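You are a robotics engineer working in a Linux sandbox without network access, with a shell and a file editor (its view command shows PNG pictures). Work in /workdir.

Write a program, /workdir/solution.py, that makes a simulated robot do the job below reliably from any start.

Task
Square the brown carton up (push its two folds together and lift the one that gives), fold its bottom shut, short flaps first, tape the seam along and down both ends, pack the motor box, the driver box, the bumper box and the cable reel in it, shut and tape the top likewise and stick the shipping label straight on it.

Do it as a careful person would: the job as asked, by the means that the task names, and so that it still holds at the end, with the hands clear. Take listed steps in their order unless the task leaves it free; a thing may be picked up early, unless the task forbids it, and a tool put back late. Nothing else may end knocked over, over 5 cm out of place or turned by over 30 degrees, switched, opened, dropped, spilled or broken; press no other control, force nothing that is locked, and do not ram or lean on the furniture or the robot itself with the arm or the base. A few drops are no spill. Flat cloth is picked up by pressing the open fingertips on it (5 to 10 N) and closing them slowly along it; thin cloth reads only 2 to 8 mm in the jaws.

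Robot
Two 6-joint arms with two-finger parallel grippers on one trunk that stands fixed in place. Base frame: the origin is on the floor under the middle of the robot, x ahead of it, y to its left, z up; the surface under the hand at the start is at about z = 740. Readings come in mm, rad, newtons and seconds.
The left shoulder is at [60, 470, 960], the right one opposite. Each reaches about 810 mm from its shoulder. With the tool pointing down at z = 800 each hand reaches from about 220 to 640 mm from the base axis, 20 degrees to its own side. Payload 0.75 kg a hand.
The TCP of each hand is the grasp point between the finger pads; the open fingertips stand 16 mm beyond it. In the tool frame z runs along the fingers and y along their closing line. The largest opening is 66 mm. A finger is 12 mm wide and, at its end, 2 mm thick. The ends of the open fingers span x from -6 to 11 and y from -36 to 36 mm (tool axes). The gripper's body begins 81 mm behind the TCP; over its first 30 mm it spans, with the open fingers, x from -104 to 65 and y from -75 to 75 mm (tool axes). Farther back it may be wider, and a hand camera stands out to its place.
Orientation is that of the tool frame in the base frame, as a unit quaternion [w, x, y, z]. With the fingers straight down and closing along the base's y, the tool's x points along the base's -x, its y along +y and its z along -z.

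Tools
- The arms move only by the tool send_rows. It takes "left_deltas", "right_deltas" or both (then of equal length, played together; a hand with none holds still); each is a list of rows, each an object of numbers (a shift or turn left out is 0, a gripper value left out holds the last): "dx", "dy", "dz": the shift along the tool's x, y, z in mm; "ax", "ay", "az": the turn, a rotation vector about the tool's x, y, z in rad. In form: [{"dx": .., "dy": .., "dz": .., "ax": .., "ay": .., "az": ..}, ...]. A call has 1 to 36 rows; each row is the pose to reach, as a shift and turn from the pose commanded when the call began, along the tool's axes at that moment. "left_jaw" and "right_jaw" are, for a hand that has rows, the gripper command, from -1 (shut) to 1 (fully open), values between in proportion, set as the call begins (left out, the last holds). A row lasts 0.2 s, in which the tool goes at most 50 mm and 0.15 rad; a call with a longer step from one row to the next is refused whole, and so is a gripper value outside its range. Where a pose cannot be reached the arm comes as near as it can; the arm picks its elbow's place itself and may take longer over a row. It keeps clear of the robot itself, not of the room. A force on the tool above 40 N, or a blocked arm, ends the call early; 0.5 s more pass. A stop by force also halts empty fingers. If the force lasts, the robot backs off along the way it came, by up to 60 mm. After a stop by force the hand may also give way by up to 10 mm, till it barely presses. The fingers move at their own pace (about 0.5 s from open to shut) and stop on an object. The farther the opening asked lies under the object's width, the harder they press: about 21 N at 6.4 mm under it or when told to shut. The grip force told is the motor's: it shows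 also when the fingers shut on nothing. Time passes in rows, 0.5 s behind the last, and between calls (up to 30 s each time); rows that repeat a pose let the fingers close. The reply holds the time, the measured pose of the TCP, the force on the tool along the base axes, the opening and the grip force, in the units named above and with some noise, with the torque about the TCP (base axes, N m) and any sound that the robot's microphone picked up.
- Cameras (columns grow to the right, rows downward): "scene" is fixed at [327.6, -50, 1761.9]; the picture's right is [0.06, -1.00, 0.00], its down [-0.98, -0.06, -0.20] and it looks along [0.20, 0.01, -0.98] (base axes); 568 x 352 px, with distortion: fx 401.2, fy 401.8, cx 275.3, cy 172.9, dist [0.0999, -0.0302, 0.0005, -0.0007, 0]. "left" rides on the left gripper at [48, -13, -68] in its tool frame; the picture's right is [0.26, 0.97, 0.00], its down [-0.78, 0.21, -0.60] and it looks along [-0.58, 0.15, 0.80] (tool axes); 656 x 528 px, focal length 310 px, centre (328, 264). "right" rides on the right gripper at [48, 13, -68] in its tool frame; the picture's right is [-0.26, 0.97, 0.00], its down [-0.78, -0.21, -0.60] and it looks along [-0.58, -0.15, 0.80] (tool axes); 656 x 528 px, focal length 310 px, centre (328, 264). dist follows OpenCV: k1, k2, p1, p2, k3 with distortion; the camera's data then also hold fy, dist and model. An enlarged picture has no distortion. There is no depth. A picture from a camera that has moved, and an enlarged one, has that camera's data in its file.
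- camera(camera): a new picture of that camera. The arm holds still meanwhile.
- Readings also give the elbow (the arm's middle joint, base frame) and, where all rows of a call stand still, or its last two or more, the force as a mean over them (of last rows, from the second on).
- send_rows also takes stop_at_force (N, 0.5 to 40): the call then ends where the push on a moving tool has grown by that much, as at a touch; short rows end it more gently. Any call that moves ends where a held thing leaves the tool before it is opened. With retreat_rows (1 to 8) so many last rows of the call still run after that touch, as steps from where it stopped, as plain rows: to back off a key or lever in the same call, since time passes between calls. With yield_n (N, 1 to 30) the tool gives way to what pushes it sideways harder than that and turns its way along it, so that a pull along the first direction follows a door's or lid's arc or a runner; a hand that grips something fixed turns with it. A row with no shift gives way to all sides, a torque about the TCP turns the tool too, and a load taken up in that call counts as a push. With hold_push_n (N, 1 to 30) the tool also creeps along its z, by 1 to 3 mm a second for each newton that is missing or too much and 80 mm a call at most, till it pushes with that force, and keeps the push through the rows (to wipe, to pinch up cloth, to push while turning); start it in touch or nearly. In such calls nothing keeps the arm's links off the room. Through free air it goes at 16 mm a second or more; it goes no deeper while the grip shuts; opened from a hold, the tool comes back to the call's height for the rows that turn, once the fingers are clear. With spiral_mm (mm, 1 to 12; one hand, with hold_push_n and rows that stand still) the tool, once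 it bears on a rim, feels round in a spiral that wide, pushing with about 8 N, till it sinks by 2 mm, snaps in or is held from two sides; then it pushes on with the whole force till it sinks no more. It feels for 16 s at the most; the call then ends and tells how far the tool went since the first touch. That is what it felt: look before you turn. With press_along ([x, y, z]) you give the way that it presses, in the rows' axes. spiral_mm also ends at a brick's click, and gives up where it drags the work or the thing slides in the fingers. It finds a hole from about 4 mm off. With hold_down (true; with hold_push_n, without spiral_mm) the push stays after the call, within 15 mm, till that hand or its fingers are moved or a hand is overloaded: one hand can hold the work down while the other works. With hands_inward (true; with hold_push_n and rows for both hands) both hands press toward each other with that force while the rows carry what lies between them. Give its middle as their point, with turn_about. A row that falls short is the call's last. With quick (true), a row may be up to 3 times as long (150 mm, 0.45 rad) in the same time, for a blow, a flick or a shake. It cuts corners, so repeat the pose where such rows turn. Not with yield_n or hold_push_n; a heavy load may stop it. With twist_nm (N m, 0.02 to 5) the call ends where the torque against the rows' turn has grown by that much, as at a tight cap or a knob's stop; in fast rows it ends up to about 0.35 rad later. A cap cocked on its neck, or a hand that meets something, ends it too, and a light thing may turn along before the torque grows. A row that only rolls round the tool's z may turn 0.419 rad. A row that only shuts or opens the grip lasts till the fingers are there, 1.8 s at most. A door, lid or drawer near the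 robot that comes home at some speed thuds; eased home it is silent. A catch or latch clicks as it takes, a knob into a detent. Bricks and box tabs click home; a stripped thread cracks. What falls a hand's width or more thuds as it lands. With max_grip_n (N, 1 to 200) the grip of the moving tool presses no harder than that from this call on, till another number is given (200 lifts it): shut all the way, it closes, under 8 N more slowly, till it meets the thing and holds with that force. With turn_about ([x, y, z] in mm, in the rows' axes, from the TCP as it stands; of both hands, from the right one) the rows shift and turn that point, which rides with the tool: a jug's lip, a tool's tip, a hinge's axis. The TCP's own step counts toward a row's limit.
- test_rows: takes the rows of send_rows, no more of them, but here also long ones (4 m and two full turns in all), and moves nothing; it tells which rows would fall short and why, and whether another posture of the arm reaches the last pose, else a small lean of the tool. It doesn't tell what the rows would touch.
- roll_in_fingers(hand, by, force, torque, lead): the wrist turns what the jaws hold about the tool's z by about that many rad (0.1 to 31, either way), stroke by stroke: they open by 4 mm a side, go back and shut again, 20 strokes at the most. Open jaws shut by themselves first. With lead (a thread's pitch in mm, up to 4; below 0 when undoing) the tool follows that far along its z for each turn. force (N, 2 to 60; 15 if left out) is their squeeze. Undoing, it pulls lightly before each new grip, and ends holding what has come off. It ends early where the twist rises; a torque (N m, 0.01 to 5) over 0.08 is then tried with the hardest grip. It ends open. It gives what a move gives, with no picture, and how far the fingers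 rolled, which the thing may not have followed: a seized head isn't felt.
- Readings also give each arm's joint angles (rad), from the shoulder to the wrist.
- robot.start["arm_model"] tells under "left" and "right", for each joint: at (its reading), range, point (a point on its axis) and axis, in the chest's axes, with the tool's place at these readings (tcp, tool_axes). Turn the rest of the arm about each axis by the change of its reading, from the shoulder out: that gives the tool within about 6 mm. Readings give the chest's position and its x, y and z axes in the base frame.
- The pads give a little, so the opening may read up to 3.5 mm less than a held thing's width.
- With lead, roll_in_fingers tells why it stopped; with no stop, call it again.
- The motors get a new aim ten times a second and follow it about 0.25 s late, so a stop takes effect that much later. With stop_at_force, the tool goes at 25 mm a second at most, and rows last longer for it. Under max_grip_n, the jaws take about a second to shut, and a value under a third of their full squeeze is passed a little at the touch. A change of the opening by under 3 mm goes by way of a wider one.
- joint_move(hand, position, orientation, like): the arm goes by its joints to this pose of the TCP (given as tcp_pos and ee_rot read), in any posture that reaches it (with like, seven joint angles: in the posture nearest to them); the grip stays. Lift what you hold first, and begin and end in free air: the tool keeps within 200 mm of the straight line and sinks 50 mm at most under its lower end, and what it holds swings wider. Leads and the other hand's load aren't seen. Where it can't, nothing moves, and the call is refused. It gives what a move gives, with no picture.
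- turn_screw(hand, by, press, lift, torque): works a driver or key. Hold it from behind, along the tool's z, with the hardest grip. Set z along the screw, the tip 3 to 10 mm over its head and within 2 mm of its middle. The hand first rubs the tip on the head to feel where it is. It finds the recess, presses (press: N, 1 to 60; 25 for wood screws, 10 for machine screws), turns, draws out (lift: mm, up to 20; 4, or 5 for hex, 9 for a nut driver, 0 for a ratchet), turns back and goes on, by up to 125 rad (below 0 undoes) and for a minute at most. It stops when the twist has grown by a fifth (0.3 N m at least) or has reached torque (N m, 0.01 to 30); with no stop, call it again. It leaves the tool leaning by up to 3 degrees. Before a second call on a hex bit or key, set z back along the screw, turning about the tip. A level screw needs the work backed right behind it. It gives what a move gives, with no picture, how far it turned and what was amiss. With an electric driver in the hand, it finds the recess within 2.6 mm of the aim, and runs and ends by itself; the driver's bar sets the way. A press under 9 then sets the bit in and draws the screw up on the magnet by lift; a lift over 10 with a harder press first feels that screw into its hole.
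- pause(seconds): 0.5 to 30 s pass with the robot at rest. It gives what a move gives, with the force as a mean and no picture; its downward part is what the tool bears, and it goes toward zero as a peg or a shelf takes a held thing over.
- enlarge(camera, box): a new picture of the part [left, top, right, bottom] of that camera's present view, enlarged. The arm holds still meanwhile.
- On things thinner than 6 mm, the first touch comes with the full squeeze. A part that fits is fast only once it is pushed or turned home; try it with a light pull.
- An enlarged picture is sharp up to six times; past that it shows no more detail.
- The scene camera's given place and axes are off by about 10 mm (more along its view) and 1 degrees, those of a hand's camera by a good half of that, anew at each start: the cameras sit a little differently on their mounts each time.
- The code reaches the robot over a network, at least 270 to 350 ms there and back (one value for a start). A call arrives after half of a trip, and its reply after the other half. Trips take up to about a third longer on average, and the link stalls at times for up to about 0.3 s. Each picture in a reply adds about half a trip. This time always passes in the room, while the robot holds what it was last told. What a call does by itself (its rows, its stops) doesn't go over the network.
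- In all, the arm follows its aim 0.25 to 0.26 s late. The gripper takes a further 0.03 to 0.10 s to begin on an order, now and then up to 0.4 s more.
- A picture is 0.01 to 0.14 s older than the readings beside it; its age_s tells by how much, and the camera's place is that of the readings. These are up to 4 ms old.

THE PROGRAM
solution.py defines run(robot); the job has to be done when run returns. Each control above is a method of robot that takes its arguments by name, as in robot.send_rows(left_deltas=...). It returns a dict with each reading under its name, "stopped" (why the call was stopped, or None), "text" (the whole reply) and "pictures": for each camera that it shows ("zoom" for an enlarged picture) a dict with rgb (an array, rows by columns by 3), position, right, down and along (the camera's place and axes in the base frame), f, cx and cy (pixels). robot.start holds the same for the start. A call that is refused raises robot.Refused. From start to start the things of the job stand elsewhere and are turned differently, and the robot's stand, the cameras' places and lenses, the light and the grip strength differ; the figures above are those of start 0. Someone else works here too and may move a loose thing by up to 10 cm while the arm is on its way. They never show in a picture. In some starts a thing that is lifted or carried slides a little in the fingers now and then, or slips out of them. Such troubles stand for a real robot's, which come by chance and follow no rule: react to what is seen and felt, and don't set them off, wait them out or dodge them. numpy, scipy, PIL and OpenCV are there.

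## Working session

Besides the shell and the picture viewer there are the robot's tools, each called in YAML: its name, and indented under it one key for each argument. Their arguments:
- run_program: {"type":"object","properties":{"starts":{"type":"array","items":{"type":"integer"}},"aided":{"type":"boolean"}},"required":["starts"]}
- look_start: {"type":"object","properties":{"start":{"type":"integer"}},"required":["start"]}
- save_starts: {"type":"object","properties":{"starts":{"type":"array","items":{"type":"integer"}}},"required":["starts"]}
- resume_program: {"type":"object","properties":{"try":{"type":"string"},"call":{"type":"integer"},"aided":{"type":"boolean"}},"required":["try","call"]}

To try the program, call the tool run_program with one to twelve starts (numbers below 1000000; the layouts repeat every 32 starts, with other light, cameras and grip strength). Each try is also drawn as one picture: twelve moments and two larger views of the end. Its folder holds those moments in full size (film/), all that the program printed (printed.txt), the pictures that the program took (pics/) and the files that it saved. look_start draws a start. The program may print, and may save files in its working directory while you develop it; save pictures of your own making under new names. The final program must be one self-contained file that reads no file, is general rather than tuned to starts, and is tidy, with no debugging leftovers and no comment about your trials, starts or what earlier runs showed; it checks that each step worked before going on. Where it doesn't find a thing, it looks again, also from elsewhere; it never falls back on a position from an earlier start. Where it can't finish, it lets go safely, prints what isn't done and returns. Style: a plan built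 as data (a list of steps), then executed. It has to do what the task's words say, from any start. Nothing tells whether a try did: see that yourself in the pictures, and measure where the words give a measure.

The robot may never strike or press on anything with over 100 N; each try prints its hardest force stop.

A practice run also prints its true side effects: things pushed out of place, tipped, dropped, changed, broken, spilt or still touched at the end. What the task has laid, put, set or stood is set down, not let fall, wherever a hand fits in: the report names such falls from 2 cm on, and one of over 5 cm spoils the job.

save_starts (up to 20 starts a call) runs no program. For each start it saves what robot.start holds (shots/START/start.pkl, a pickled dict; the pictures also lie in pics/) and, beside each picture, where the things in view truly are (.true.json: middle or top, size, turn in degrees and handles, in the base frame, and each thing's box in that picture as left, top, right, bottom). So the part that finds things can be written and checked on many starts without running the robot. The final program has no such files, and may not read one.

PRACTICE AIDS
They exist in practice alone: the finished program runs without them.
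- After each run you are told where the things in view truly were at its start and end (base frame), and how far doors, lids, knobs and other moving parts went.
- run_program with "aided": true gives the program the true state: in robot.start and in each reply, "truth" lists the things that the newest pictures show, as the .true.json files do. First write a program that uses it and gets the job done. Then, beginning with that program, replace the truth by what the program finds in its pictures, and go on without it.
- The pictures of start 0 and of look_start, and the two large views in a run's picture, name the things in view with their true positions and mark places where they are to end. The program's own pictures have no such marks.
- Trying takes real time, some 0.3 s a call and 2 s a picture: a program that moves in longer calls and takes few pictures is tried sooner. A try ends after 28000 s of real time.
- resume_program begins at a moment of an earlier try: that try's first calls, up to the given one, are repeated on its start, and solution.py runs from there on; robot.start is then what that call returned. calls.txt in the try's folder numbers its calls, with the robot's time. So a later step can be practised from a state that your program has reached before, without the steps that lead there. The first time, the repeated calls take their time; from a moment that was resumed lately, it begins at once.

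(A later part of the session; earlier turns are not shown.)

```bash
cd /workdir; ls; ls src dev tools; wc -l src/*
```

```text
__pycache__
dev
pics
runs
shots
solution.py
src
start0
tools
v
dev:
coll.py
dbg.py
exp.py
fithid.py
fitservo.py
lay.py
layouts.pkl
lib.py
off.py
old_all.py
old_core.py

src:
a_core.py
b_shapes.py
c_arm.py
d_sight.py
e_rig.py
f_bench.py
g_poses.py
h_steps.py
i_plan.py

tools:
dry.py
dry_old.py
last.sh
layouts.py
mk.sh
mko.sh
mont.py
sub.py
  111 src/a_core.py
  134 src/b_shapes.py
  160 src/c_arm.py
  251 src/d_sight.py
  131 src/e_rig.py
  127 src/f_bench.py
  177 src/g_poses.py
  380 src/h_steps.py
   25 src/i_plan.py
 1496 total
```

```bash
cd /workdir; cat src/a_core.py src/b_shapes.py src/c_arm.py
```

```text
import itertools
import re
from collections import namedtuple
from functools import lru_cache

import cv2
import numpy as np
from scipy.spatial.transform import Rotation

# ---------------------------------------------------------------- geometry (mm; angles in degrees unless named q)

X, Y, Z = np.eye(3)
inv, norm = np.linalg.inv, np.linalg.norm


def vec(*values):
    return np.array(values, float)


def unit(v):
    return np.asarray(v, float) / norm(v)


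def sin(degrees):
    return np.sin(np.radians(degrees))


def cos(degrees):
    return np.cos(np.radians(degrees))


def heading(v):
    return np.degrees(np.arctan2(v[1], v[0]))


def wrap(degrees, period=360):
    return (degrees + period / 2) % period - period / 2


def rot(axis, degrees):
    return Rotation.from_rotvec(unit(axis) * np.radians(degrees)).as_matrix()


def frame(z, x=None, y=None):
    """Rotation with this z axis, and with its x or y axis as near as can be to the one given."""
    z = unit(z)
    x = np.cross(y, z) if x is None else x - z * np.dot(x, z)
    return np.column_stack([unit(x), np.cross(z, unit(x)), z])


def pose(position=(0, 0, 0), rotation=np.eye(3)):
    matrix = np.eye(4)
    matrix[:3, :3], matrix[:3, 3] = rotation, position
    return matrix


def flat_pose(x, y, z, yaw):
    return pose((x, y, z), rot(Z, yaw))


def small_pose(six):
    return pose(six[:3], Rotation.from_rotvec(six[3:]).as_matrix())


def apply(matrix, points):
    return np.asarray(points, float) @ matrix[:3, :3].T + matrix[:3, 3]


def raised(matrix, height):
    return pose(height * Z) @ matrix


def backed(matrix, distance):
    return matrix @ pose(-distance * Z)


def between(a, b, t):
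    turn = Rotation.from_matrix(a[:3, :3].T @ b[:3, :3]).as_rotvec()
    return pose((1 - t) * a[:3, 3] + t * b[:3, 3], a[:3, :3] @ Rotation.from_rotvec(t * turn).as_matrix())


def gap(a, b):
    """Distance and angle between two poses."""
    cosine = (np.trace(a[:3, :3].T @ b[:3, :3]) - 1) / 2
    return norm(a[:3, 3] - b[:3, 3]), np.degrees(np.arccos(np.clip(cosine, -1, 1)))


def rx(q):
    c, s = np.cos(q), np.sin(q)
    return np.array([[1, 0, 0], [0, c, -s], [0, s, c]])


def ry(q):
    c, s = np.cos(q), np.sin(q)
    return np.array([[c, 0, s], [0, 1, 0], [-s, 0, c]])


def rz(q):
    c, s = np.cos(q), np.sin(q)
    return np.array([[c, -s, 0], [s, c, 0], [0, 0, 1]])


class Trouble(Exception):
    """A step did not go as it should."""


def expect(condition, complaint):
    if not condition:
        raise Trouble(complaint)


# ---------------------------------------------------------------- the shapes of things

Solid = namedtuple('Solid', 'place half sides')  # a prism: a block with 4 sides, a drum with more
TABLE = 740.0


def block(x, y, z, place=np.eye(4)):
    low, high = np.array([x, y, z], float).T
    return Solid(place @ pose((low + high) / 2), np.abs(high - low) / 2, 4)


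def drum(x, y, radius, z):
    return block((x - radius, x + radius), (y - radius, y + radius), z)._replace(sides=32)


def moved(place, solids):
    return [solid._replace(place=place @ solid.place) for solid in solids]


@lru_cache
def unit_prism(sides):
    """Corners, face normals and edges (two corners and two faces each, the upright ones last)."""
    k = np.arange(sides)
    after, angles = (k + 1) % sides, 360 * k / sides
    ring = np.column_stack([cos(angles - 180 / sides), sin(angles - 180 / sides), 0 * k]) / cos(180 / sides)
    normals = np.vstack([np.column_stack([cos(angles), sin(angles), 0 * k]), -Z, Z])
    edges = np.hstack([[k, after, k, 0 * k + sides], [k + sides, after + sides, k, 0 * k + sides + 1],
                       [after, after + sides, k, after]])
    return np.vstack([ring - Z, ring + Z]), normals, edges


def corners(solid):
    return apply(solid.place, unit_prism(solid.sides)[0] * solid.half)


def cloud(solids, spacing=25):
    """Points that fill these solids."""
    points = []
    for solid in solids:
        lattice = np.stack(np.meshgrid(*(np.linspace(-1, 1, 2 + int(2 * half / spacing)) for half in solid.half)), -1)
        lattice = lattice.reshape(-1, 3)
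        if solid.sides > 4:
            lattice[:, :2] /= np.maximum(1, norm(lattice[:, :2], axis=1, keepdims=True))
        points.append(apply(solid.place, lattice * solid.half))
    return np.vstack(points)


def within(solid, points):
    return (points - solid.place[:3, 3]) @ solid.place[:3, :3]


def clearance(points, solids):
    """The least distance from these points to these solids; below 0 where one is inside."""
    least = np.inf
    for solid in solids:
        local = within(solid, points)
        out = np.abs(local) - solid.half
        if solid.sides > 4:
            out = np.column_stack([np.hypot(local[:, 0], local[:, 1]) - solid.half[0], out[:, 2]])
        least = min(least, np.min(norm(np.maximum(out, 0), axis=1) + np.minimum(out.max(1), 0)))
    return least


def carton_shape(walls, *flaps):
    """x runs to the short wall that lies uppermost in the flat carton, y to the long one that does, z to the top.

    walls is 0 when flat and 90 when square; the flaps (bottom, then top; each at +x, +y, -x, -y) are shut at 90.
    """
    across, outward = vec(-cos(walls), sin(walls), 0), vec(sin(walls), cos(walls), 0)
    solids = []
    for side, (middle, out) in enumerate([(110 * X, outward), (75 * across, Y), (-110 * X, -outward), (-75 * across, -Y)]):
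        wall = pose(middle + 2 * out, np.column_stack([out, vec(-out[1], out[0], 0), Z]))
        length, height = (110, 48) if side % 2 else (75, 44)
        solids.append(block((-2, 2), (-length, length), (-height, height), wall))
        for end, angle in zip((-1, 1), flaps[side::4]):
            hinge = wall @ pose(end * height * Z, ry(-end * np.radians(angle)))
            solids.append(block((-2, 2), (3 - length, length - 3), (0, end * 76), hinge))
    return solids


def lying(walls):
    """The carton's place when it lies on a long wall: from the table under that wall's middle, with its top along x."""
    return pose((0, -75 * cos(walls), 4 + 75 * sin(walls)), np.column_stack([Y, Z, X]))


ROLLER = vec(104, -60.5, 2)


def gun_shape():
    """From the middle of the roll, x runs toward the nose and z along the roll's axis."""
    return [drum(0, 0, 53.7, (-22, 26)), drum(0, 0, 36.7, (0, 26.4)), block((-188.5, -59.5), (-36.5, -16), (-13, 14)),
            drum(*ROLLER[:2], 12, (-24, 28))]


def box_shape(length, width, height):
    return [block((-length / 2, length / 2), (-width / 2, width / 2), (-height / 2, height / 2))]


def reel_shape(length, width, height):
    top = height / 2
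    return [drum(0, 0, width / 2, (top - 1.5, top)), drum(0, 0, width / 2, (-top, 1.5 - top)),
            drum(0, 0, length / 2 - 5, (1.5 - top, top - 1.5))]


def label_shape():
    """x runs along the label, away from the end that stands over the feeder's edge."""
    return box_shape(114, 76, 0.2)


def feeder_shape():
    """With the label on it, and in the label's frame."""
    return label_shape() + [block((-24, 84), (-59, 59), (-75.5, -1.5))]


def leaflet_shape(length):
    """From the middle of its foot, it leans back along x."""
    return [block((0, length), (-205, 205), (-2, 0), pose(6 * Z, rot(Y, -60)))]


class Thing:
    """Something on the table: its colours, its shape, and its place and form as last seen."""

    def __init__(self, name, colours, shape, form=(), height=0, yaws=range(-90, 90, 10)):
        self.name, self.colours, self.shape, self.form = name, colours.split(), shape, vec(*form)
        self.place, self.yaws = pose((500, 0, TABLE + height)), yaws

    @property
    def middle(self):
        return self.place[:3, 3]

    def solids(self):
        return moved(self.place, self.shape(*self.form))


# ---------------------------------------------------------------- the arms

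HANDS = ('left', 'right')
UPPER_ARM, FOREARM, HAND_LENGTH = 305.9, 300.0, 199.8
ELBOW_CRANK = np.arctan2(60, 300)
WRIST_TO_TOOL = np.array([[0, 0, 1.0], [0, 1, 0], [-1, 0, 0]])
Q_MIN = vec(-3.054, -1.815, 0.035, -3.054, -1.833, -3.054)
Q_MAX = vec(3.054, 1.222, 3.107, 3.054, 2.199, 3.054)
STIFFNESS = vec(80, 250, 210, 80, 45, 11) * 1000  # N mm per rad
TIP = 16.0  # how far the fingertips stand beyond the TCP
OPEN = 66.0


def lean(azimuth, tilt):
    """A direction that is tilted from straight down toward an azimuth."""
    return vec(cos(azimuth) * sin(tilt), sin(azimuth) * sin(tilt), -cos(tilt))


def attitude(azimuth=0, tilt=0, spin=0):
    """The fingers straight down, spun about the vertical, then tilted toward an azimuth."""
    return rot(vec(sin(azimuth), -cos(azimuth), 0), tilt) @ rot(Z, spin) @ frame(-Z, y=Y)


def tip(point, rotation, spot=(0, 0, TIP)):
    """The tool pose that has a spot of the fingers, by default their very end, at this point."""
    return pose(point, rotation) @ pose(-vec(*spot))


@lru_cache
def fingers(width):
    """Points on the edges of either finger, in the tool frame."""
    return [np.array([(3.5 + x * breadth, side * (width / 2 + y * depth), z)
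                      for z, breadth, depth in ((TIP, 6, 2), (-7, 14, 12), (-30, 22, 22), (-52, 30, 32), (-70, 30, 32))
                      for x in (-1, 1) for y in (0, 1)]) for side in (1, -1)]


class Arm:
    """Kinematics of one arm, with the errors of its joints' zeros, its sag and its friction."""

    def __init__(self, name):
        self.name = name
        self.side = 1 if name == 'left' else -1
        self.shoulder = vec(60, 470 * self.side, 960)
        self.q_error, self.base_error = np.zeros(6), np.zeros(3)
        sight = frame(vec(-0.58, 0.15 * self.side, 0.80), x=vec(0.26 * self.side, 0.97, 0))
        self.mount = self.told_mount = pose((48, -13 * self.side, -68), sight)
        self.body = [block((-20, 20), (-76, 76), (-96, -70)), block((-45, 26), (-32, 32), (-220, -96)),
                     block((36, 65), vec(-14, 14) - 13 * self.side, (-94, -68)), block((-115, -45), (-26, 26), (-135, -90))]
        self.body_points = cloud(self.body)
        self.hold(None)
        self.goal = self.q_goal = self.sent = None  # pose wanted, readings wanted, pose last commanded
        self.rub = np.zeros(6)  # the way that each joint last moved
        self.push = np.zeros(3)
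        self.contact = np.zeros(3)  # where in the tool frame a push acts
        self.adrift = False  # the pose last commanded is known only roughly

    def hold(self, thing, grip=np.eye(4), weight=0):
        """Note what the hand holds, the tool's pose in that thing's frame, and how many newtons of it the hand bears."""
        self.thing, self.grip, self.weight = thing, grip, weight

    def chain(self, q):
        """Tool pose, joint axes and points on them, as the robot reckons them from its readings."""
        s = -self.side
        waist = rz(s * q[0])
        elbow = self.shoulder + waist @ ry(q[1] + ELBOW_CRANK)[:, 2] * UPPER_ARM
        fore = waist @ ry(q[1] + q[2] - np.pi / 2)
        wrist = elbow + fore[:, 0] * FOREARM
        rolled = fore @ rx(s * q[3])
        hand = rolled @ ry(q[4]) @ rx(s * q[5])
        axes = np.array([s * Z, waist[:, 1], waist[:, 1], s * fore[:, 0], rolled[:, 1], s * hand[:, 0]])
        points = np.array([self.shoulder, self.shoulder, elbow, wrist, wrist, wrist])
        return pose(wrist + hand[:, 0] * HAND_LENGTH, hand @ WRIST_TO_TOOL), axes, points

    def true_pose(self, q):
        return pose(self.base_error) @ self.chain(q + self.q_error)[0]

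    def swept(self, targets, width):
        """Points all over the hand, and what it holds, at these poses."""
        held = [cloud(moved(inv(self.grip), self.thing.shape(*self.thing.form)))] if self.thing else []
        points = np.vstack([self.body_points, *fingers(width), *held])
        return np.vstack([apply(target, points) for target in targets])

    def solids(self, q):
        """The hand without its fingers, the forearm and the upper arm."""
        tool, _, points = self.chain(q + self.q_error)
        links = [block((-32, 32), (-32, 32), (-20, norm(b - a) + 20), pose(a, frame(b - a, x=Z + X / 100)))
                 for a, b in (points[2:4], points[1:3])]
        return moved(pose(self.base_error), moved(tool, self.body) + links)

    def wrist(self, target):
        return target[:3, 3] - target[:3, 2] * HAND_LENGTH - self.base_error - self.shoulder

    def postures(self, target):
        """Joint readings at which the tool truly has this pose: wrist bent down, then wrist bent up."""
        s, wrist = -self.side, self.wrist(target)
        reach = norm(wrist)
        if not 100 < reach < UPPER_ARM + FOREARM - 2:
            return []
        waist = np.arctan2(wrist[1], wrist[0])
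        q1 = (np.arctan2(np.hypot(*wrist[:2]), wrist[2]) - ELBOW_CRANK
              - np.arccos((UPPER_ARM ** 2 + reach ** 2 - FOREARM ** 2) / (2 * UPPER_ARM * reach)))
        q2 = ELBOW_CRANK + np.arccos((reach ** 2 - UPPER_ARM ** 2 - FOREARM ** 2) / (2 * UPPER_ARM * FOREARM))
        rest = (rz(waist) @ ry(q1 + q2 - np.pi / 2)).T @ target[:3, :3] @ WRIST_TO_TOOL.T
        bend = np.arccos(np.clip(rest[0, 0], -1, 1))
        return [vec(s * waist, q1, q2, s * np.arctan2(k * rest[1, 0], -k * rest[2, 0]), k * bend,
                    s * np.arctan2(k * rest[0, 1], k * rest[0, 2])) - self.q_error for k in (1, -1)]

    def solve(self, target, near=None):
        options = self.postures(target)
        if not options:
            raise Trouble(f'the {self.name} arm cannot reach {np.round(target[:3, 3])}')
        return options[0] if near is None else min(options, key=lambda q: np.abs(q - near).sum())

    def margin(self, target):
        """Roughly how many mm a pose is from full stretch, from a joint's end and from a straight wrist."""
        slack = UPPER_ARM + FOREARM - 12 - norm(self.wrist(target))
        if slack < -9 or not self.postures(target):
            return min(slack, -9)
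        q = self.solve(target)
        ends = np.minimum(q - Q_MIN, Q_MAX - q) - vec(0.05, 0.03, 0.03, 0.1, 0.1, 0.05)
        return min(slack, 150 * ends.min(), 100 * (q[4] - 0.15))

    def aloft(self, target, level):
        """The pose with its wrist raised to a level, and drawn in as far as it has to be."""
        wrist = self.wrist(target)
        rise = max(0, level - self.shoulder[2] - wrist[2])
        span = np.sqrt(max(norm(wrist), 580) ** 2 - (wrist[2] + rise) ** 2)
        return pose((*wrist[:2] * min(0, span / norm(wrist[:2]) - 1), rise)) @ target

    def sweep(self, first, last):
        """Poses, one row apart, that lead from one posture to another with all joints turning evenly."""
        count = 1
        while True:
            poses = [self.true_pose(q) for q in np.linspace(first, last, count + 1)]
            excess = max(np.max(np.divide(gap(a, b), (40, 7))) for a, b in zip(poses, poses[1:]))
            if excess <= 1:
                return poses
            count = int(count * excess) + 1

    def looking(self, eye, target, spin=0):
        """The pose that has the hand's camera at eye, with the target in the part of its picture that is free."""
        free = self.mount[:3, 2] - 0.35 * self.mount[:3, 1]
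        rotation = frame(np.subtract(target, eye), x=-vec(cos(spin), sin(spin), 0)) @ frame(free, x=X).T
        return tip(eye, rotation, self.mount[:3, 3])

    def command(self, q, push):
        """The pose to command so that the joints come to q and the tool exerts this force."""
        self.rub = np.clip(self.rub + (q - self.q_goal) / 0.004, -1, 1)
        self.q_goal = q
        tool, axes, points = self.chain(q)
        upper, fore, along, across = (axes @ np.cross(v, -Z) for v in (
            unit(points[2] - points[1]), unit(points[3] - points[2]), tool[:3, 2], tool[:3, 0]))
        sag = (vec(0, 17, 0, 0, 0, 0) * upper + vec(0, 12.3, 9.9, 0, 0, 0) * fore
               + vec(0, 3, 3.6, 10.5, 6.8, 0) * along + vec(0, -1.3, 1.5, -1.6, -2.5, 0) * across) / 1000
        sag -= self.weight * np.cross(axes, (tool @ inv(self.grip))[:3, 3] - points)[:, 2] / STIFFNESS
        effort = np.cross(axes, apply(tool, self.contact) - points) @ push / STIFFNESS - sag
        friction = vec(4.6, 3.6, 6.3, 5, 3.8, 7.4) / 1000 + vec(0, 0.48, 0.45, 0, 0, 0) * np.abs(effort)
        return self.chain(q + effort + friction * self.rub)[0]
```

```bash
cd /workdir; cat src/d_sight.py src/e_rig.py
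```

```text
# ---------------------------------------------------------------- pictures

# Logarithms of red over green, blue over green and brightness, less those of the table.
COLOURS = dict(table=(0, 0, -0.1), brown=(0.12, -0.11, -0.5), white=(-0.08, 0.19, 0.1), pink=(0.24, 0.28, -0.3),
               blue=(-0.55, 0.7, -0.7), red=(0.9, 0.08, -1.1), orange=(0.36, -0.55, -0.6), green=(-0.7, 0, -0.7),
               dark=(-0.1, 0.22, -1.5))


def sample(image, pixels, outside=None):
    """The image's values at a table of pixels."""
    border = dict(borderMode=cv2.BORDER_REPLICATE) if outside is None else dict(borderValue=(outside,) * 3)
    return cv2.remap(np.float32(image), np.float32(np.clip(pixels, -9, 9999)), None, cv2.INTER_LINEAR, **border)


def painted(shape, point_sets):
    """A mask of the convex hulls of these sets of pixels."""
    mask = np.zeros(shape, np.uint8)
    for points in point_sets:
        cv2.fillConvexPoly(mask, cv2.convexHull(np.int32(np.clip(points, -3e4, 3e4) * 8)), 1, shift=3)
    return mask


def grown(mask, pixels):
    return cv2.dilate(np.uint8(mask), np.ones((2 * pixels + 1,) * 2, np.uint8))


class View:
    """A picture, the lens and place of the camera that took it, and how the arms stood."""

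    def __init__(self, camera, picture, q, widths):
        self.camera, self.q, self.widths = camera, q, widths
        self.place = self.told = pose(picture['position'], frame(vec(*picture['along']), x=vec(*picture['right'])))
        self.focal = vec(picture['f'], picture.get('fy') or picture['f'])
        self.centre = vec(picture['cx'], picture['cy']) - 0.5
        self.dist = None if picture.get('dist') is None else vec(*picture['dist'])
        red, green, blue = cv2.split(np.log(cv2.GaussianBlur(np.float32(picture['rgb']), (0, 0), 0.8) + 4))
        self.tones, self.shape = np.dstack([red - green, blue - green, green]), green.shape
        self.shades = np.sqrt(cv2.GaussianBlur(np.float32(picture['rgb']), (0, 0), 0.7) / 128)
        self.colours = self.dim = self.hidden = None

    def distort(self, plain):
        if self.dist is None:
            return plain
        k1, k2, p1, p2, k3 = self.dist
        x, y = plain[..., 0], plain[..., 1]
        r = np.minimum(x * x + y * y, 2)
        gain = 1 + r * (k1 + r * (k2 + r * k3))
        return np.stack([x * gain + 2 * p1 * x * y + p2 * (r + 2 * x * x),
                         y * gain + 2 * p2 * x * y + p1 * (r + 2 * y * y)], -1)

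    def pixels(self, points):
        local = (points - self.place[:3, 3]) @ self.place[:3, :3]
        return self.centre + self.focal * self.distort(local[..., :2] / np.maximum(local[..., 2:], 1.0))

    def tones_at(self, points):
        tones = sample(self.tones, self.pixels(points)[None], np.nan)[0]
        return tones[np.isfinite(tones[:, 0])]

    def sort_colours(self, table):
        """Name each pixel's colour. The exposure changes, so the table's brightness is brought up to date."""
        bare = norm(self.tones[..., :2] - table[:2], axis=2) < 0.04
        if bare.mean() > 0.03:
            table[2] = np.percentile(self.tones[bare, 2], 65)
        self.dim = self.tones[..., 2] < table[2] - 0.9
        weighed = np.float32((self.tones - table) * (1, 0.8, 0.15))
        self.colours = np.argmin([np.square(weighed - np.float32(vec(*colour) * (1, 0.8, 0.15))).sum(2)
                                  for colour in COLOURS.values()], 0)

    def coloured(self, *names):
        return np.isin(self.colours, [list(COLOURS).index(name) for name in names])

    def mask_out(self, parts):
        ahead = [part for part in parts if np.median((part - self.place[:3, 3]) @ self.place[:3, 2]) > 20]
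        body = painted(self.shape, map(self.pixels, ahead))
        black = np.uint8(self.coloured('dark') | (self.camera in HANDS) & self.dim) & grown(body, 30)
        black = cv2.morphologyEx(black, cv2.MORPH_OPEN, np.ones((5, 5), np.uint8)) | 1 - grown(1 - body, 10)
        self.hidden = grown(cv2.morphologyEx(black, cv2.MORPH_CLOSE, np.ones((9, 9), np.uint8)), 3)

    def on_level(self, points, z):
        """Where the lines of sight through these points meet a level plane."""
        eye = self.place[:3, 3]
        return eye + (points - eye) * ((z - eye[2]) / np.minimum(points[..., 2:] - eye[2], -1))


def grid(low, high, step, z):
    x, y = np.meshgrid(np.arange(low[0], high[0], step), np.arange(low[1], high[1], step))
    return np.dstack([x, y, 0 * x + z])


def spot(view, thing, radius, yaws, others=(), table=(-np.inf, np.inf)):
    """Put the thing where, within a radius and turned by one of the yaws, its outline best covers its colours.

    Returns how well it does, up to 1. What other solids cover, or what lies beyond the table, counts for little.
    """
    z, solids = thing.middle[2], thing.solids()
    size = max(norm(view.on_level(corners(solid), z) - thing.middle, axis=1).max() for solid in solids)
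    step = max(1.5, size / 50)
    half, rim = int(1.2 * size / step) + 8, 4
    reach = half + int(radius / step)
    points = grid(thing.middle - reach * step, thing.middle + (reach + 0.5) * step, step, z)
    taken = painted(view.shape, [view.pixels(corners(solid)) for solid in others])
    own = np.where(view.hidden | grown(taken, 2), 0.3, view.coloured(*thing.colours))
    own, best = sample(own, view.pixels(points), 0.3), (-1, thing.place)
    ground = view.on_level(points, TABLE)[..., :2]
    own[np.any((ground < table[0]) | (ground > table[1]), 2)] *= 0.3
    for yaw in yaws:
        turn = flat_pose(*thing.middle, yaw) @ pose(-thing.middle)
        inside = painted((2 * half + 1,) * 2, [(view.on_level(corners(solid), z) - thing.middle)[:, :2] / step + half
                                               for solid in moved(turn, solids)])
        around = grown(inside, rim) - inside
        scores = cv2.matchTemplate(own, np.float32(inside / inside.sum() - around / around.sum()), cv2.TM_CCORR)
        _, score, _, (column, row) = cv2.minMaxLoc(scores)
        if score > best[0]:
            best = score, pose(points[row + half, column + half] - thing.middle) @ turn @ thing.place
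    thing.place = best[1]
    return best[0]


def outline(view, solids, others, spacing=7):
    """Points on the edges in view: the solid that each belongs to, its place in it, and the edge's normal in the picture."""
    eye, rows = view.place[:3, 3], []
    for index, solid in enumerate(solids):
        ends, normals, (a, b, one, other) = unit_prism(solid.sides)
        facing = normals @ (within(solid, eye) / solid.half) > 1
        smooth = (solid.sides > 4) & (other < solid.sides)
        shown = np.where(smooth, facing[one] ^ facing[other], facing[one] | facing[other])
        a, b = ends[a[shown]] * solid.half, ends[b[shown]] * solid.half
        first, last = (ray / norm(ray, axis=1, keepdims=True) for ray in (a - within(solid, eye), b - within(solid, eye)))
        run = np.cumsum(np.append(0, norm(first - last, axis=1) * view.focal[0]))
        edge, share = np.divmod(np.interp(np.arange(spacing / 2, run[-1], spacing), run, np.arange(len(run))), 1)
        a, b = a[np.int32(edge)], b[np.int32(edge)]
        local = a + (b - a) * share[:, None]
        rows.append(np.column_stack([0 * edge + index, local / solid.half, apply(solid.place, local),
                                     apply(solid.place, local + (b - a) / 100)]))
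    rows = np.vstack(rows)
    index, points = np.int32(rows[:, 0]), rows[:, 4:7]
    pixels = view.pixels(points)
    along = view.pixels(rows[:, 7:]) - pixels
    keep = np.all((pixels > 3) & (pixels < vec(*view.shape[::-1]) - 4), 1)
    keep[keep] = view.hidden[tuple(np.int32(pixels[keep].T[::-1]))] == 0
    for number, solid in enumerate([*solids, *others]):
        normals = unit_prism(solid.sides)[1] / (solid.half + 0.3)
        start = within(solid, points) @ normals.T
        slope = normals @ within(solid, eye) - start + 1e-12
        crossing = (1 - start) / slope
        keep &= (index == number) | (np.where(slope < 0, crossing, 0).max(1, initial=0)
                                     > np.where(slope > 0, crossing, 1).min(1, initial=1))
    return index[keep], rows[keep, 1:4], along[keep, ::-1] * (1, -1) / norm(along[keep], axis=1, keepdims=True)


class Edges:
    """The edges that a picture shows within reach of those of a thing: of its colours, or of any kind."""

    def __init__(self, view, thing, reach, by_colour, others):
        solids = thing.solids()
        self.view, self.thing = view, thing
        self.index, self.local, self.normals = outline(view, solids, others)
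        self.pixels = view.pixels(self.points(solids))
        self.offsets = self.weights = np.zeros((0, 2 * reach + 1))
        if not len(self.index):
            return
        steps = np.arange(-reach - 4, reach + 5)
        lines = self.pixels[:, None] + self.normals[:, None] * steps[:, None]
        strip = [lines + self.normals[:, None, ::-1] * (k, -k) for k in (-2.5, -1.2, 0, 1.2, 2.5)]
        if by_colour:
            inside = sample(painted(view.shape, [view.pixels(corners(solid)) for solid in solids]), lines)
            own = cv2.GaussianBlur(np.float32(view.coloured(*thing.colours)), (0, 0), 1.5)
            profile = np.mean([sample(own, line) for line in strip], 0)
            strength = (profile[:, 6:] - profile[:, :-6]) * np.round(inside[:, [reach + 6]] - inside[:, [reach + 2]])
            faint, clear = 0.4, 0.8
        else:
            profile = np.mean([sample(view.shades, line) for line in strip], 0)
            change = profile[:, 4:-2] - profile[:, 2:-4]
            strength = norm(2.5 * change - 1.5 * change.mean(2, keepdims=True), axis=2)
            faint, clear = 0.025, 0.08
        before, here, after = strength[:, :-2], strength[:, 1:-1], strength[:, 2:]
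        peak = (here > before) & (here >= after) & (sample(view.hidden, lines[:, 4:-4], 1) == 0)
        self.offsets = steps[4:-4] + peak * (after - before) / np.maximum(4 * here - 2 * before - 2 * after, 1e-6)
        self.weights = peak * np.clip((here - faint) / (clear - faint), 0, 1)

    def points(self, solids):
        places = np.array([solid.place * [*solid.half, 1] for solid in solids])[self.index]
        return np.einsum('nij,nj->ni', places[:, :3, :3], self.local) + places[:, :3, 3]

    def shifts(self, solids):
        return np.sum((self.view.pixels(self.points(solids)) - self.pixels) * self.normals, 1)


COARSE, FINE = ((14, True), (6, False), (3, False)), ((8, False), (4, False))


def adjust(sightings, change, spread, rounds, others=(), first=None):
    """Find the numbers, likely to lie within spread, with which change() brings the things' edges onto the pictures'.

    Returns the share of the edge points of each sighting (view, thing) that the picture bears out.
    """
    things = list(dict.fromkeys(thing for _, thing in sightings))
    axes = np.diag(spread)[np.asarray(spread) > 0]
    value = np.zeros(len(axes)) if first is None else first / spread

    def shifts(trial):
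        change(trial @ axes)
        solids = {thing: thing.solids() for thing in things}
        return np.concatenate([edges.shifts(solids[edges.thing]) for edges in found])

    for reach, by_colour in rounds:
        found = [Edges(view, thing, reach, by_colour,
                       [*others, *(solid for other in things if other is not thing for solid in other.solids())])
                 for view, thing in sightings]
        offsets, weights = np.vstack([edges.offsets for edges in found]), np.vstack([edges.weights for edges in found])
        slopes = np.column_stack([shifts(value + 1e-4 * axis) * 1e4 for axis in np.eye(len(axes))])
        step = np.zeros(len(axes))
        for blur in np.geomspace(0.6 * reach, max(0.7, reach / 8), 12):
            pull = weights * np.exp(-0.5 * ((offsets - (slopes @ step)[:, None]) / blur) ** 2)
            total = pull.sum(1) + 1e-9
            weighed = slopes.T * (total / (total + 0.2) / (2 + blur ** 2))
            step = np.linalg.solve(weighed @ slopes + np.eye(len(axes)), weighed @ ((pull * offsets).sum(1) / total) - value)
        value += step
        misses = np.abs(offsets - shifts(value)[:, None])
    borne = np.any((weights > 0.2) & (misses < 1.3), 1)
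    return [part.sum() / max(len(part), 12) for part in np.split(borne, np.cumsum([len(e.index) for e in found])[:-1])]


def refine(thing, views, spread=(10, 10, 0, 0, 0, 0.1), form_spread=0, rounds=COARSE, others=()):
    """Fit a thing's place (shifts in mm, turns in rad) and form to these pictures."""
    place, form = thing.place, thing.form

    def change(numbers):
        thing.place = pose(place[:3, 3]) @ small_pose(numbers[:6]) @ pose(rotation=place[:3, :3])
        thing.form = form + numbers[6:]

    return np.mean(adjust([(view, thing) for view in views], change, [*spread, *(0 * form + form_spread)], rounds, others))


def calibrate(rig, sightings, rounds):
    """Fit the errors of the joints' zeros and of the cameras' places, together with the places of the things seen."""
    places = {thing: thing.place for _, thing in sightings}
    views = list(dict.fromkeys(view for view, _ in sightings))

    def change(numbers):
        rig.set_errors(numbers[:36])
        for (thing, place), (x, y, yaw) in zip(places.items(), numbers[36:].reshape(-1, 3)):
            thing.place = flat_pose(*(place[:3, 3] + (x, y, 0)), yaw) @ pose(rotation=place[:3, :3])
        for view, play in zip(views, numbers[-6 * len(views):].reshape(-1, 6)):
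            view.place = rig.camera_place(view) @ small_pose(play * (view.camera in HANDS))

    arm = [0.015, 0.005, 0.005, 0.04, 0.04, 0.06, 5, 5, 3, 5, 5, 5, 0.01, 0.01, 0.01]
    spread = arm * 2 + [10, 10, 15, 0.017, 0.017, 0.017] + [40, 40, 5] * len(places) + ([0.4] * 3 + [0.002] * 3) * len(views)
    return adjust(sightings, change, spread, rounds, first=np.pad(rig.errors, (0, len(spread) - 36)))


# ---------------------------------------------------------------- the robot

def jaw(width):
    return float(np.clip(2 * width / OPEN - 1, -1, 1))


class Rig:
    """The robot, spoken to in true poses."""

    def __init__(self, robot):
        self.robot, self.reading = robot, robot.start
        self.arms = {name: Arm(name) for name in HANDS}
        self.errors, self.scene_error = np.zeros(36), np.eye(4)
        self.table_tones = {}
        self.scene = View('scene', robot.start['pictures']['scene'], None, None)
        for name in HANDS:
            self.adopt(name)

    def call(self, tool, **arguments):
        reply = getattr(self.robot, tool)(**arguments)
        if 'left_tcp_pos' in reply:
            self.reading = reply
        return reply

    def q(self, hand):
        return np.delete(self.reading[hand + '_joint angles'], 2)

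    def where(self, hand):
        return self.arms[hand].true_pose(self.q(hand))

    def width(self, hand):
        return self.reading[hand + '_width']

    def adopt(self, hand):
        """Take the place that the arm has got to as its goal."""
        arm = self.arms[hand]
        arm.q_goal, arm.goal, arm.push = self.q(hand), self.where(hand), np.zeros(3)
        arm.sent, arm.adrift = arm.command(arm.q_goal, arm.push), True

    def anchor(self, hand):
        """Command the goal outright, so that the next rows start from a pose that is known."""
        arm = self.arms[hand]
        turn = np.roll(Rotation.from_matrix(arm.sent[:3, :3]).as_quat(), 1)
        self.call('joint_move', hand=hand, position=arm.sent[:3, 3].tolist(), orientation=turn.tolist(),
                  like=np.insert(arm.q_goal, 2, 0).tolist())
        arm.adrift = False

    def move(self, speed=160, turn=32, rest=0, push=None, holding=False, **options):
        """Take left= and right= through their poses in step; push= gives the forces to end with."""
        paths = {hand: options.pop(hand) for hand in HANDS if hand in options}
        paths = {hand: path if isinstance(path, list) else [path] for hand, path in paths.items()}
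        legs = max(map(len, paths.values()))
        paths = {hand: [self.arms[hand].goal] + path + path[-1:] * (legs - len(path)) for hand, path in paths.items()}
        rows = []
        for leg in range(legs):
            size = max(np.max(np.divide(gap(*path[leg:leg + 2]), (speed, turn))) for path in paths.values())
            count = max(1, int(np.ceil(size / 0.2 - 1e-6)))
            rows += [{hand: between(*path[leg:leg + 2], (i + 1) / count) for hand, path in paths.items()}
                     for i in range(count)]
        forces = {hand: np.linspace(self.arms[hand].push, (push or {}).get(hand, np.zeros(3)), min(len(rows), 4) + 1)[1:]
                  for hand in paths}
        rows += rows[-1:] * rest
        first = 0
        while first < len(rows):
            for hand in paths:
                arm = self.arms[hand]
                origin, deltas = inv(arm.sent), []
                for i in range(first, min(first + 36, len(rows))):
                    arm.goal, arm.push = rows[i][hand], forces[hand][min(i, len(forces[hand]) - 1)]
                    wanted = arm.command(arm.solve(arm.goal, arm.q_goal), arm.push)
                    arm.sent = between(arm.sent, wanted, 1 / max(1, *np.divide(gap(arm.sent, wanted), (49, 8.4))))
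                    step = origin @ arm.sent
                    values = [*step[:3, 3], *Rotation.from_matrix(step[:3, :3]).as_rotvec()]
                    deltas.append(dict(zip(('dx', 'dy', 'dz', 'ax', 'ay', 'az'), map(float, values))))
                options[hand + '_deltas'] = deltas
            stopped = self.call('send_rows', **options)['stopped']
            if stopped:
                for hand in paths:
                    self.adopt(hand)
                if holding or 'held thing' not in stopped:
                    raise Trouble(f'a move was stopped: {stopped}')
            first += max(1, int(re.search(r'\d+|$', stopped).group() or 36)) if stopped else 36

    def jaws(self, rest=2, **options):
        """Set the openings of left= and right=, in mm."""
        for hand in HANDS:
            if hand in options:
                options[hand + '_jaw'] = jaw(options[hand])
                options[hand] = self.arms[hand].goal
        self.move(rest=rest, push={hand: arm.push for hand, arm in self.arms.items()}, **options)

    def set_errors(self, errors):
        self.errors, self.scene_error = errors, small_pose(errors[30:])
        for arm, own in zip(self.arms.values(), errors[:30].reshape(2, 15)):
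            arm.q_error, arm.base_error, arm.mount = own[:6], own[6:9], arm.told_mount @ small_pose(own[9:])
            arm.goal = arm.true_pose(arm.q_goal)

    def camera_place(self, view):
        if view.camera == 'scene':
            return view.told @ self.scene_error
        arm = self.arms[view.camera]
        return arm.true_pose(view.q[view.camera]) @ arm.mount

    def develop(self, view):
        """Work out where a picture was taken, what colours it shows and what the robot hides in it."""
        view.place = self.camera_place(view)
        if view.camera in self.table_tones:
            view.sort_colours(self.table_tones[view.camera])
            parts = []
            for hand, arm in self.arms.items():
                parts += [apply(arm.true_pose(view.q[hand]), finger) for finger in fingers(view.widths[hand])]
                parts += [corners(solid) for solid in arm.solids(view.q[hand]) if hand != view.camera]
            view.mask_out(parts)
        return view

    def view(self, camera, box=None):
        if box is None:
            picture = self.call('camera', camera=camera)['pictures'][camera]
        else:
            picture = self.call('enlarge', camera=camera, box=[int(v) for v in box])['pictures']['zoom']
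        return self.develop(View(camera, picture, {hand: self.q(hand) for hand in HANDS},
                                 {hand: self.width(hand) for hand in HANDS}))

    def close_up(self, points, rim):
        """An enlarged scene picture that shows these points and about rim mm around them."""
        self.scene.place = self.camera_place(self.scene)
        pixels, whole = self.scene.pixels(points), vec(*self.scene.shape[::-1])
        size = whole * np.clip(np.max((np.ptp(pixels, axis=0) + 0.8 * rim) / whole), 1 / 6, 1)
        corner = np.clip((pixels.min(0) + pixels.max(0) - size) / 2, 0, whole - size)
        return self.view('scene', [*corner, *(corner + size)])
```

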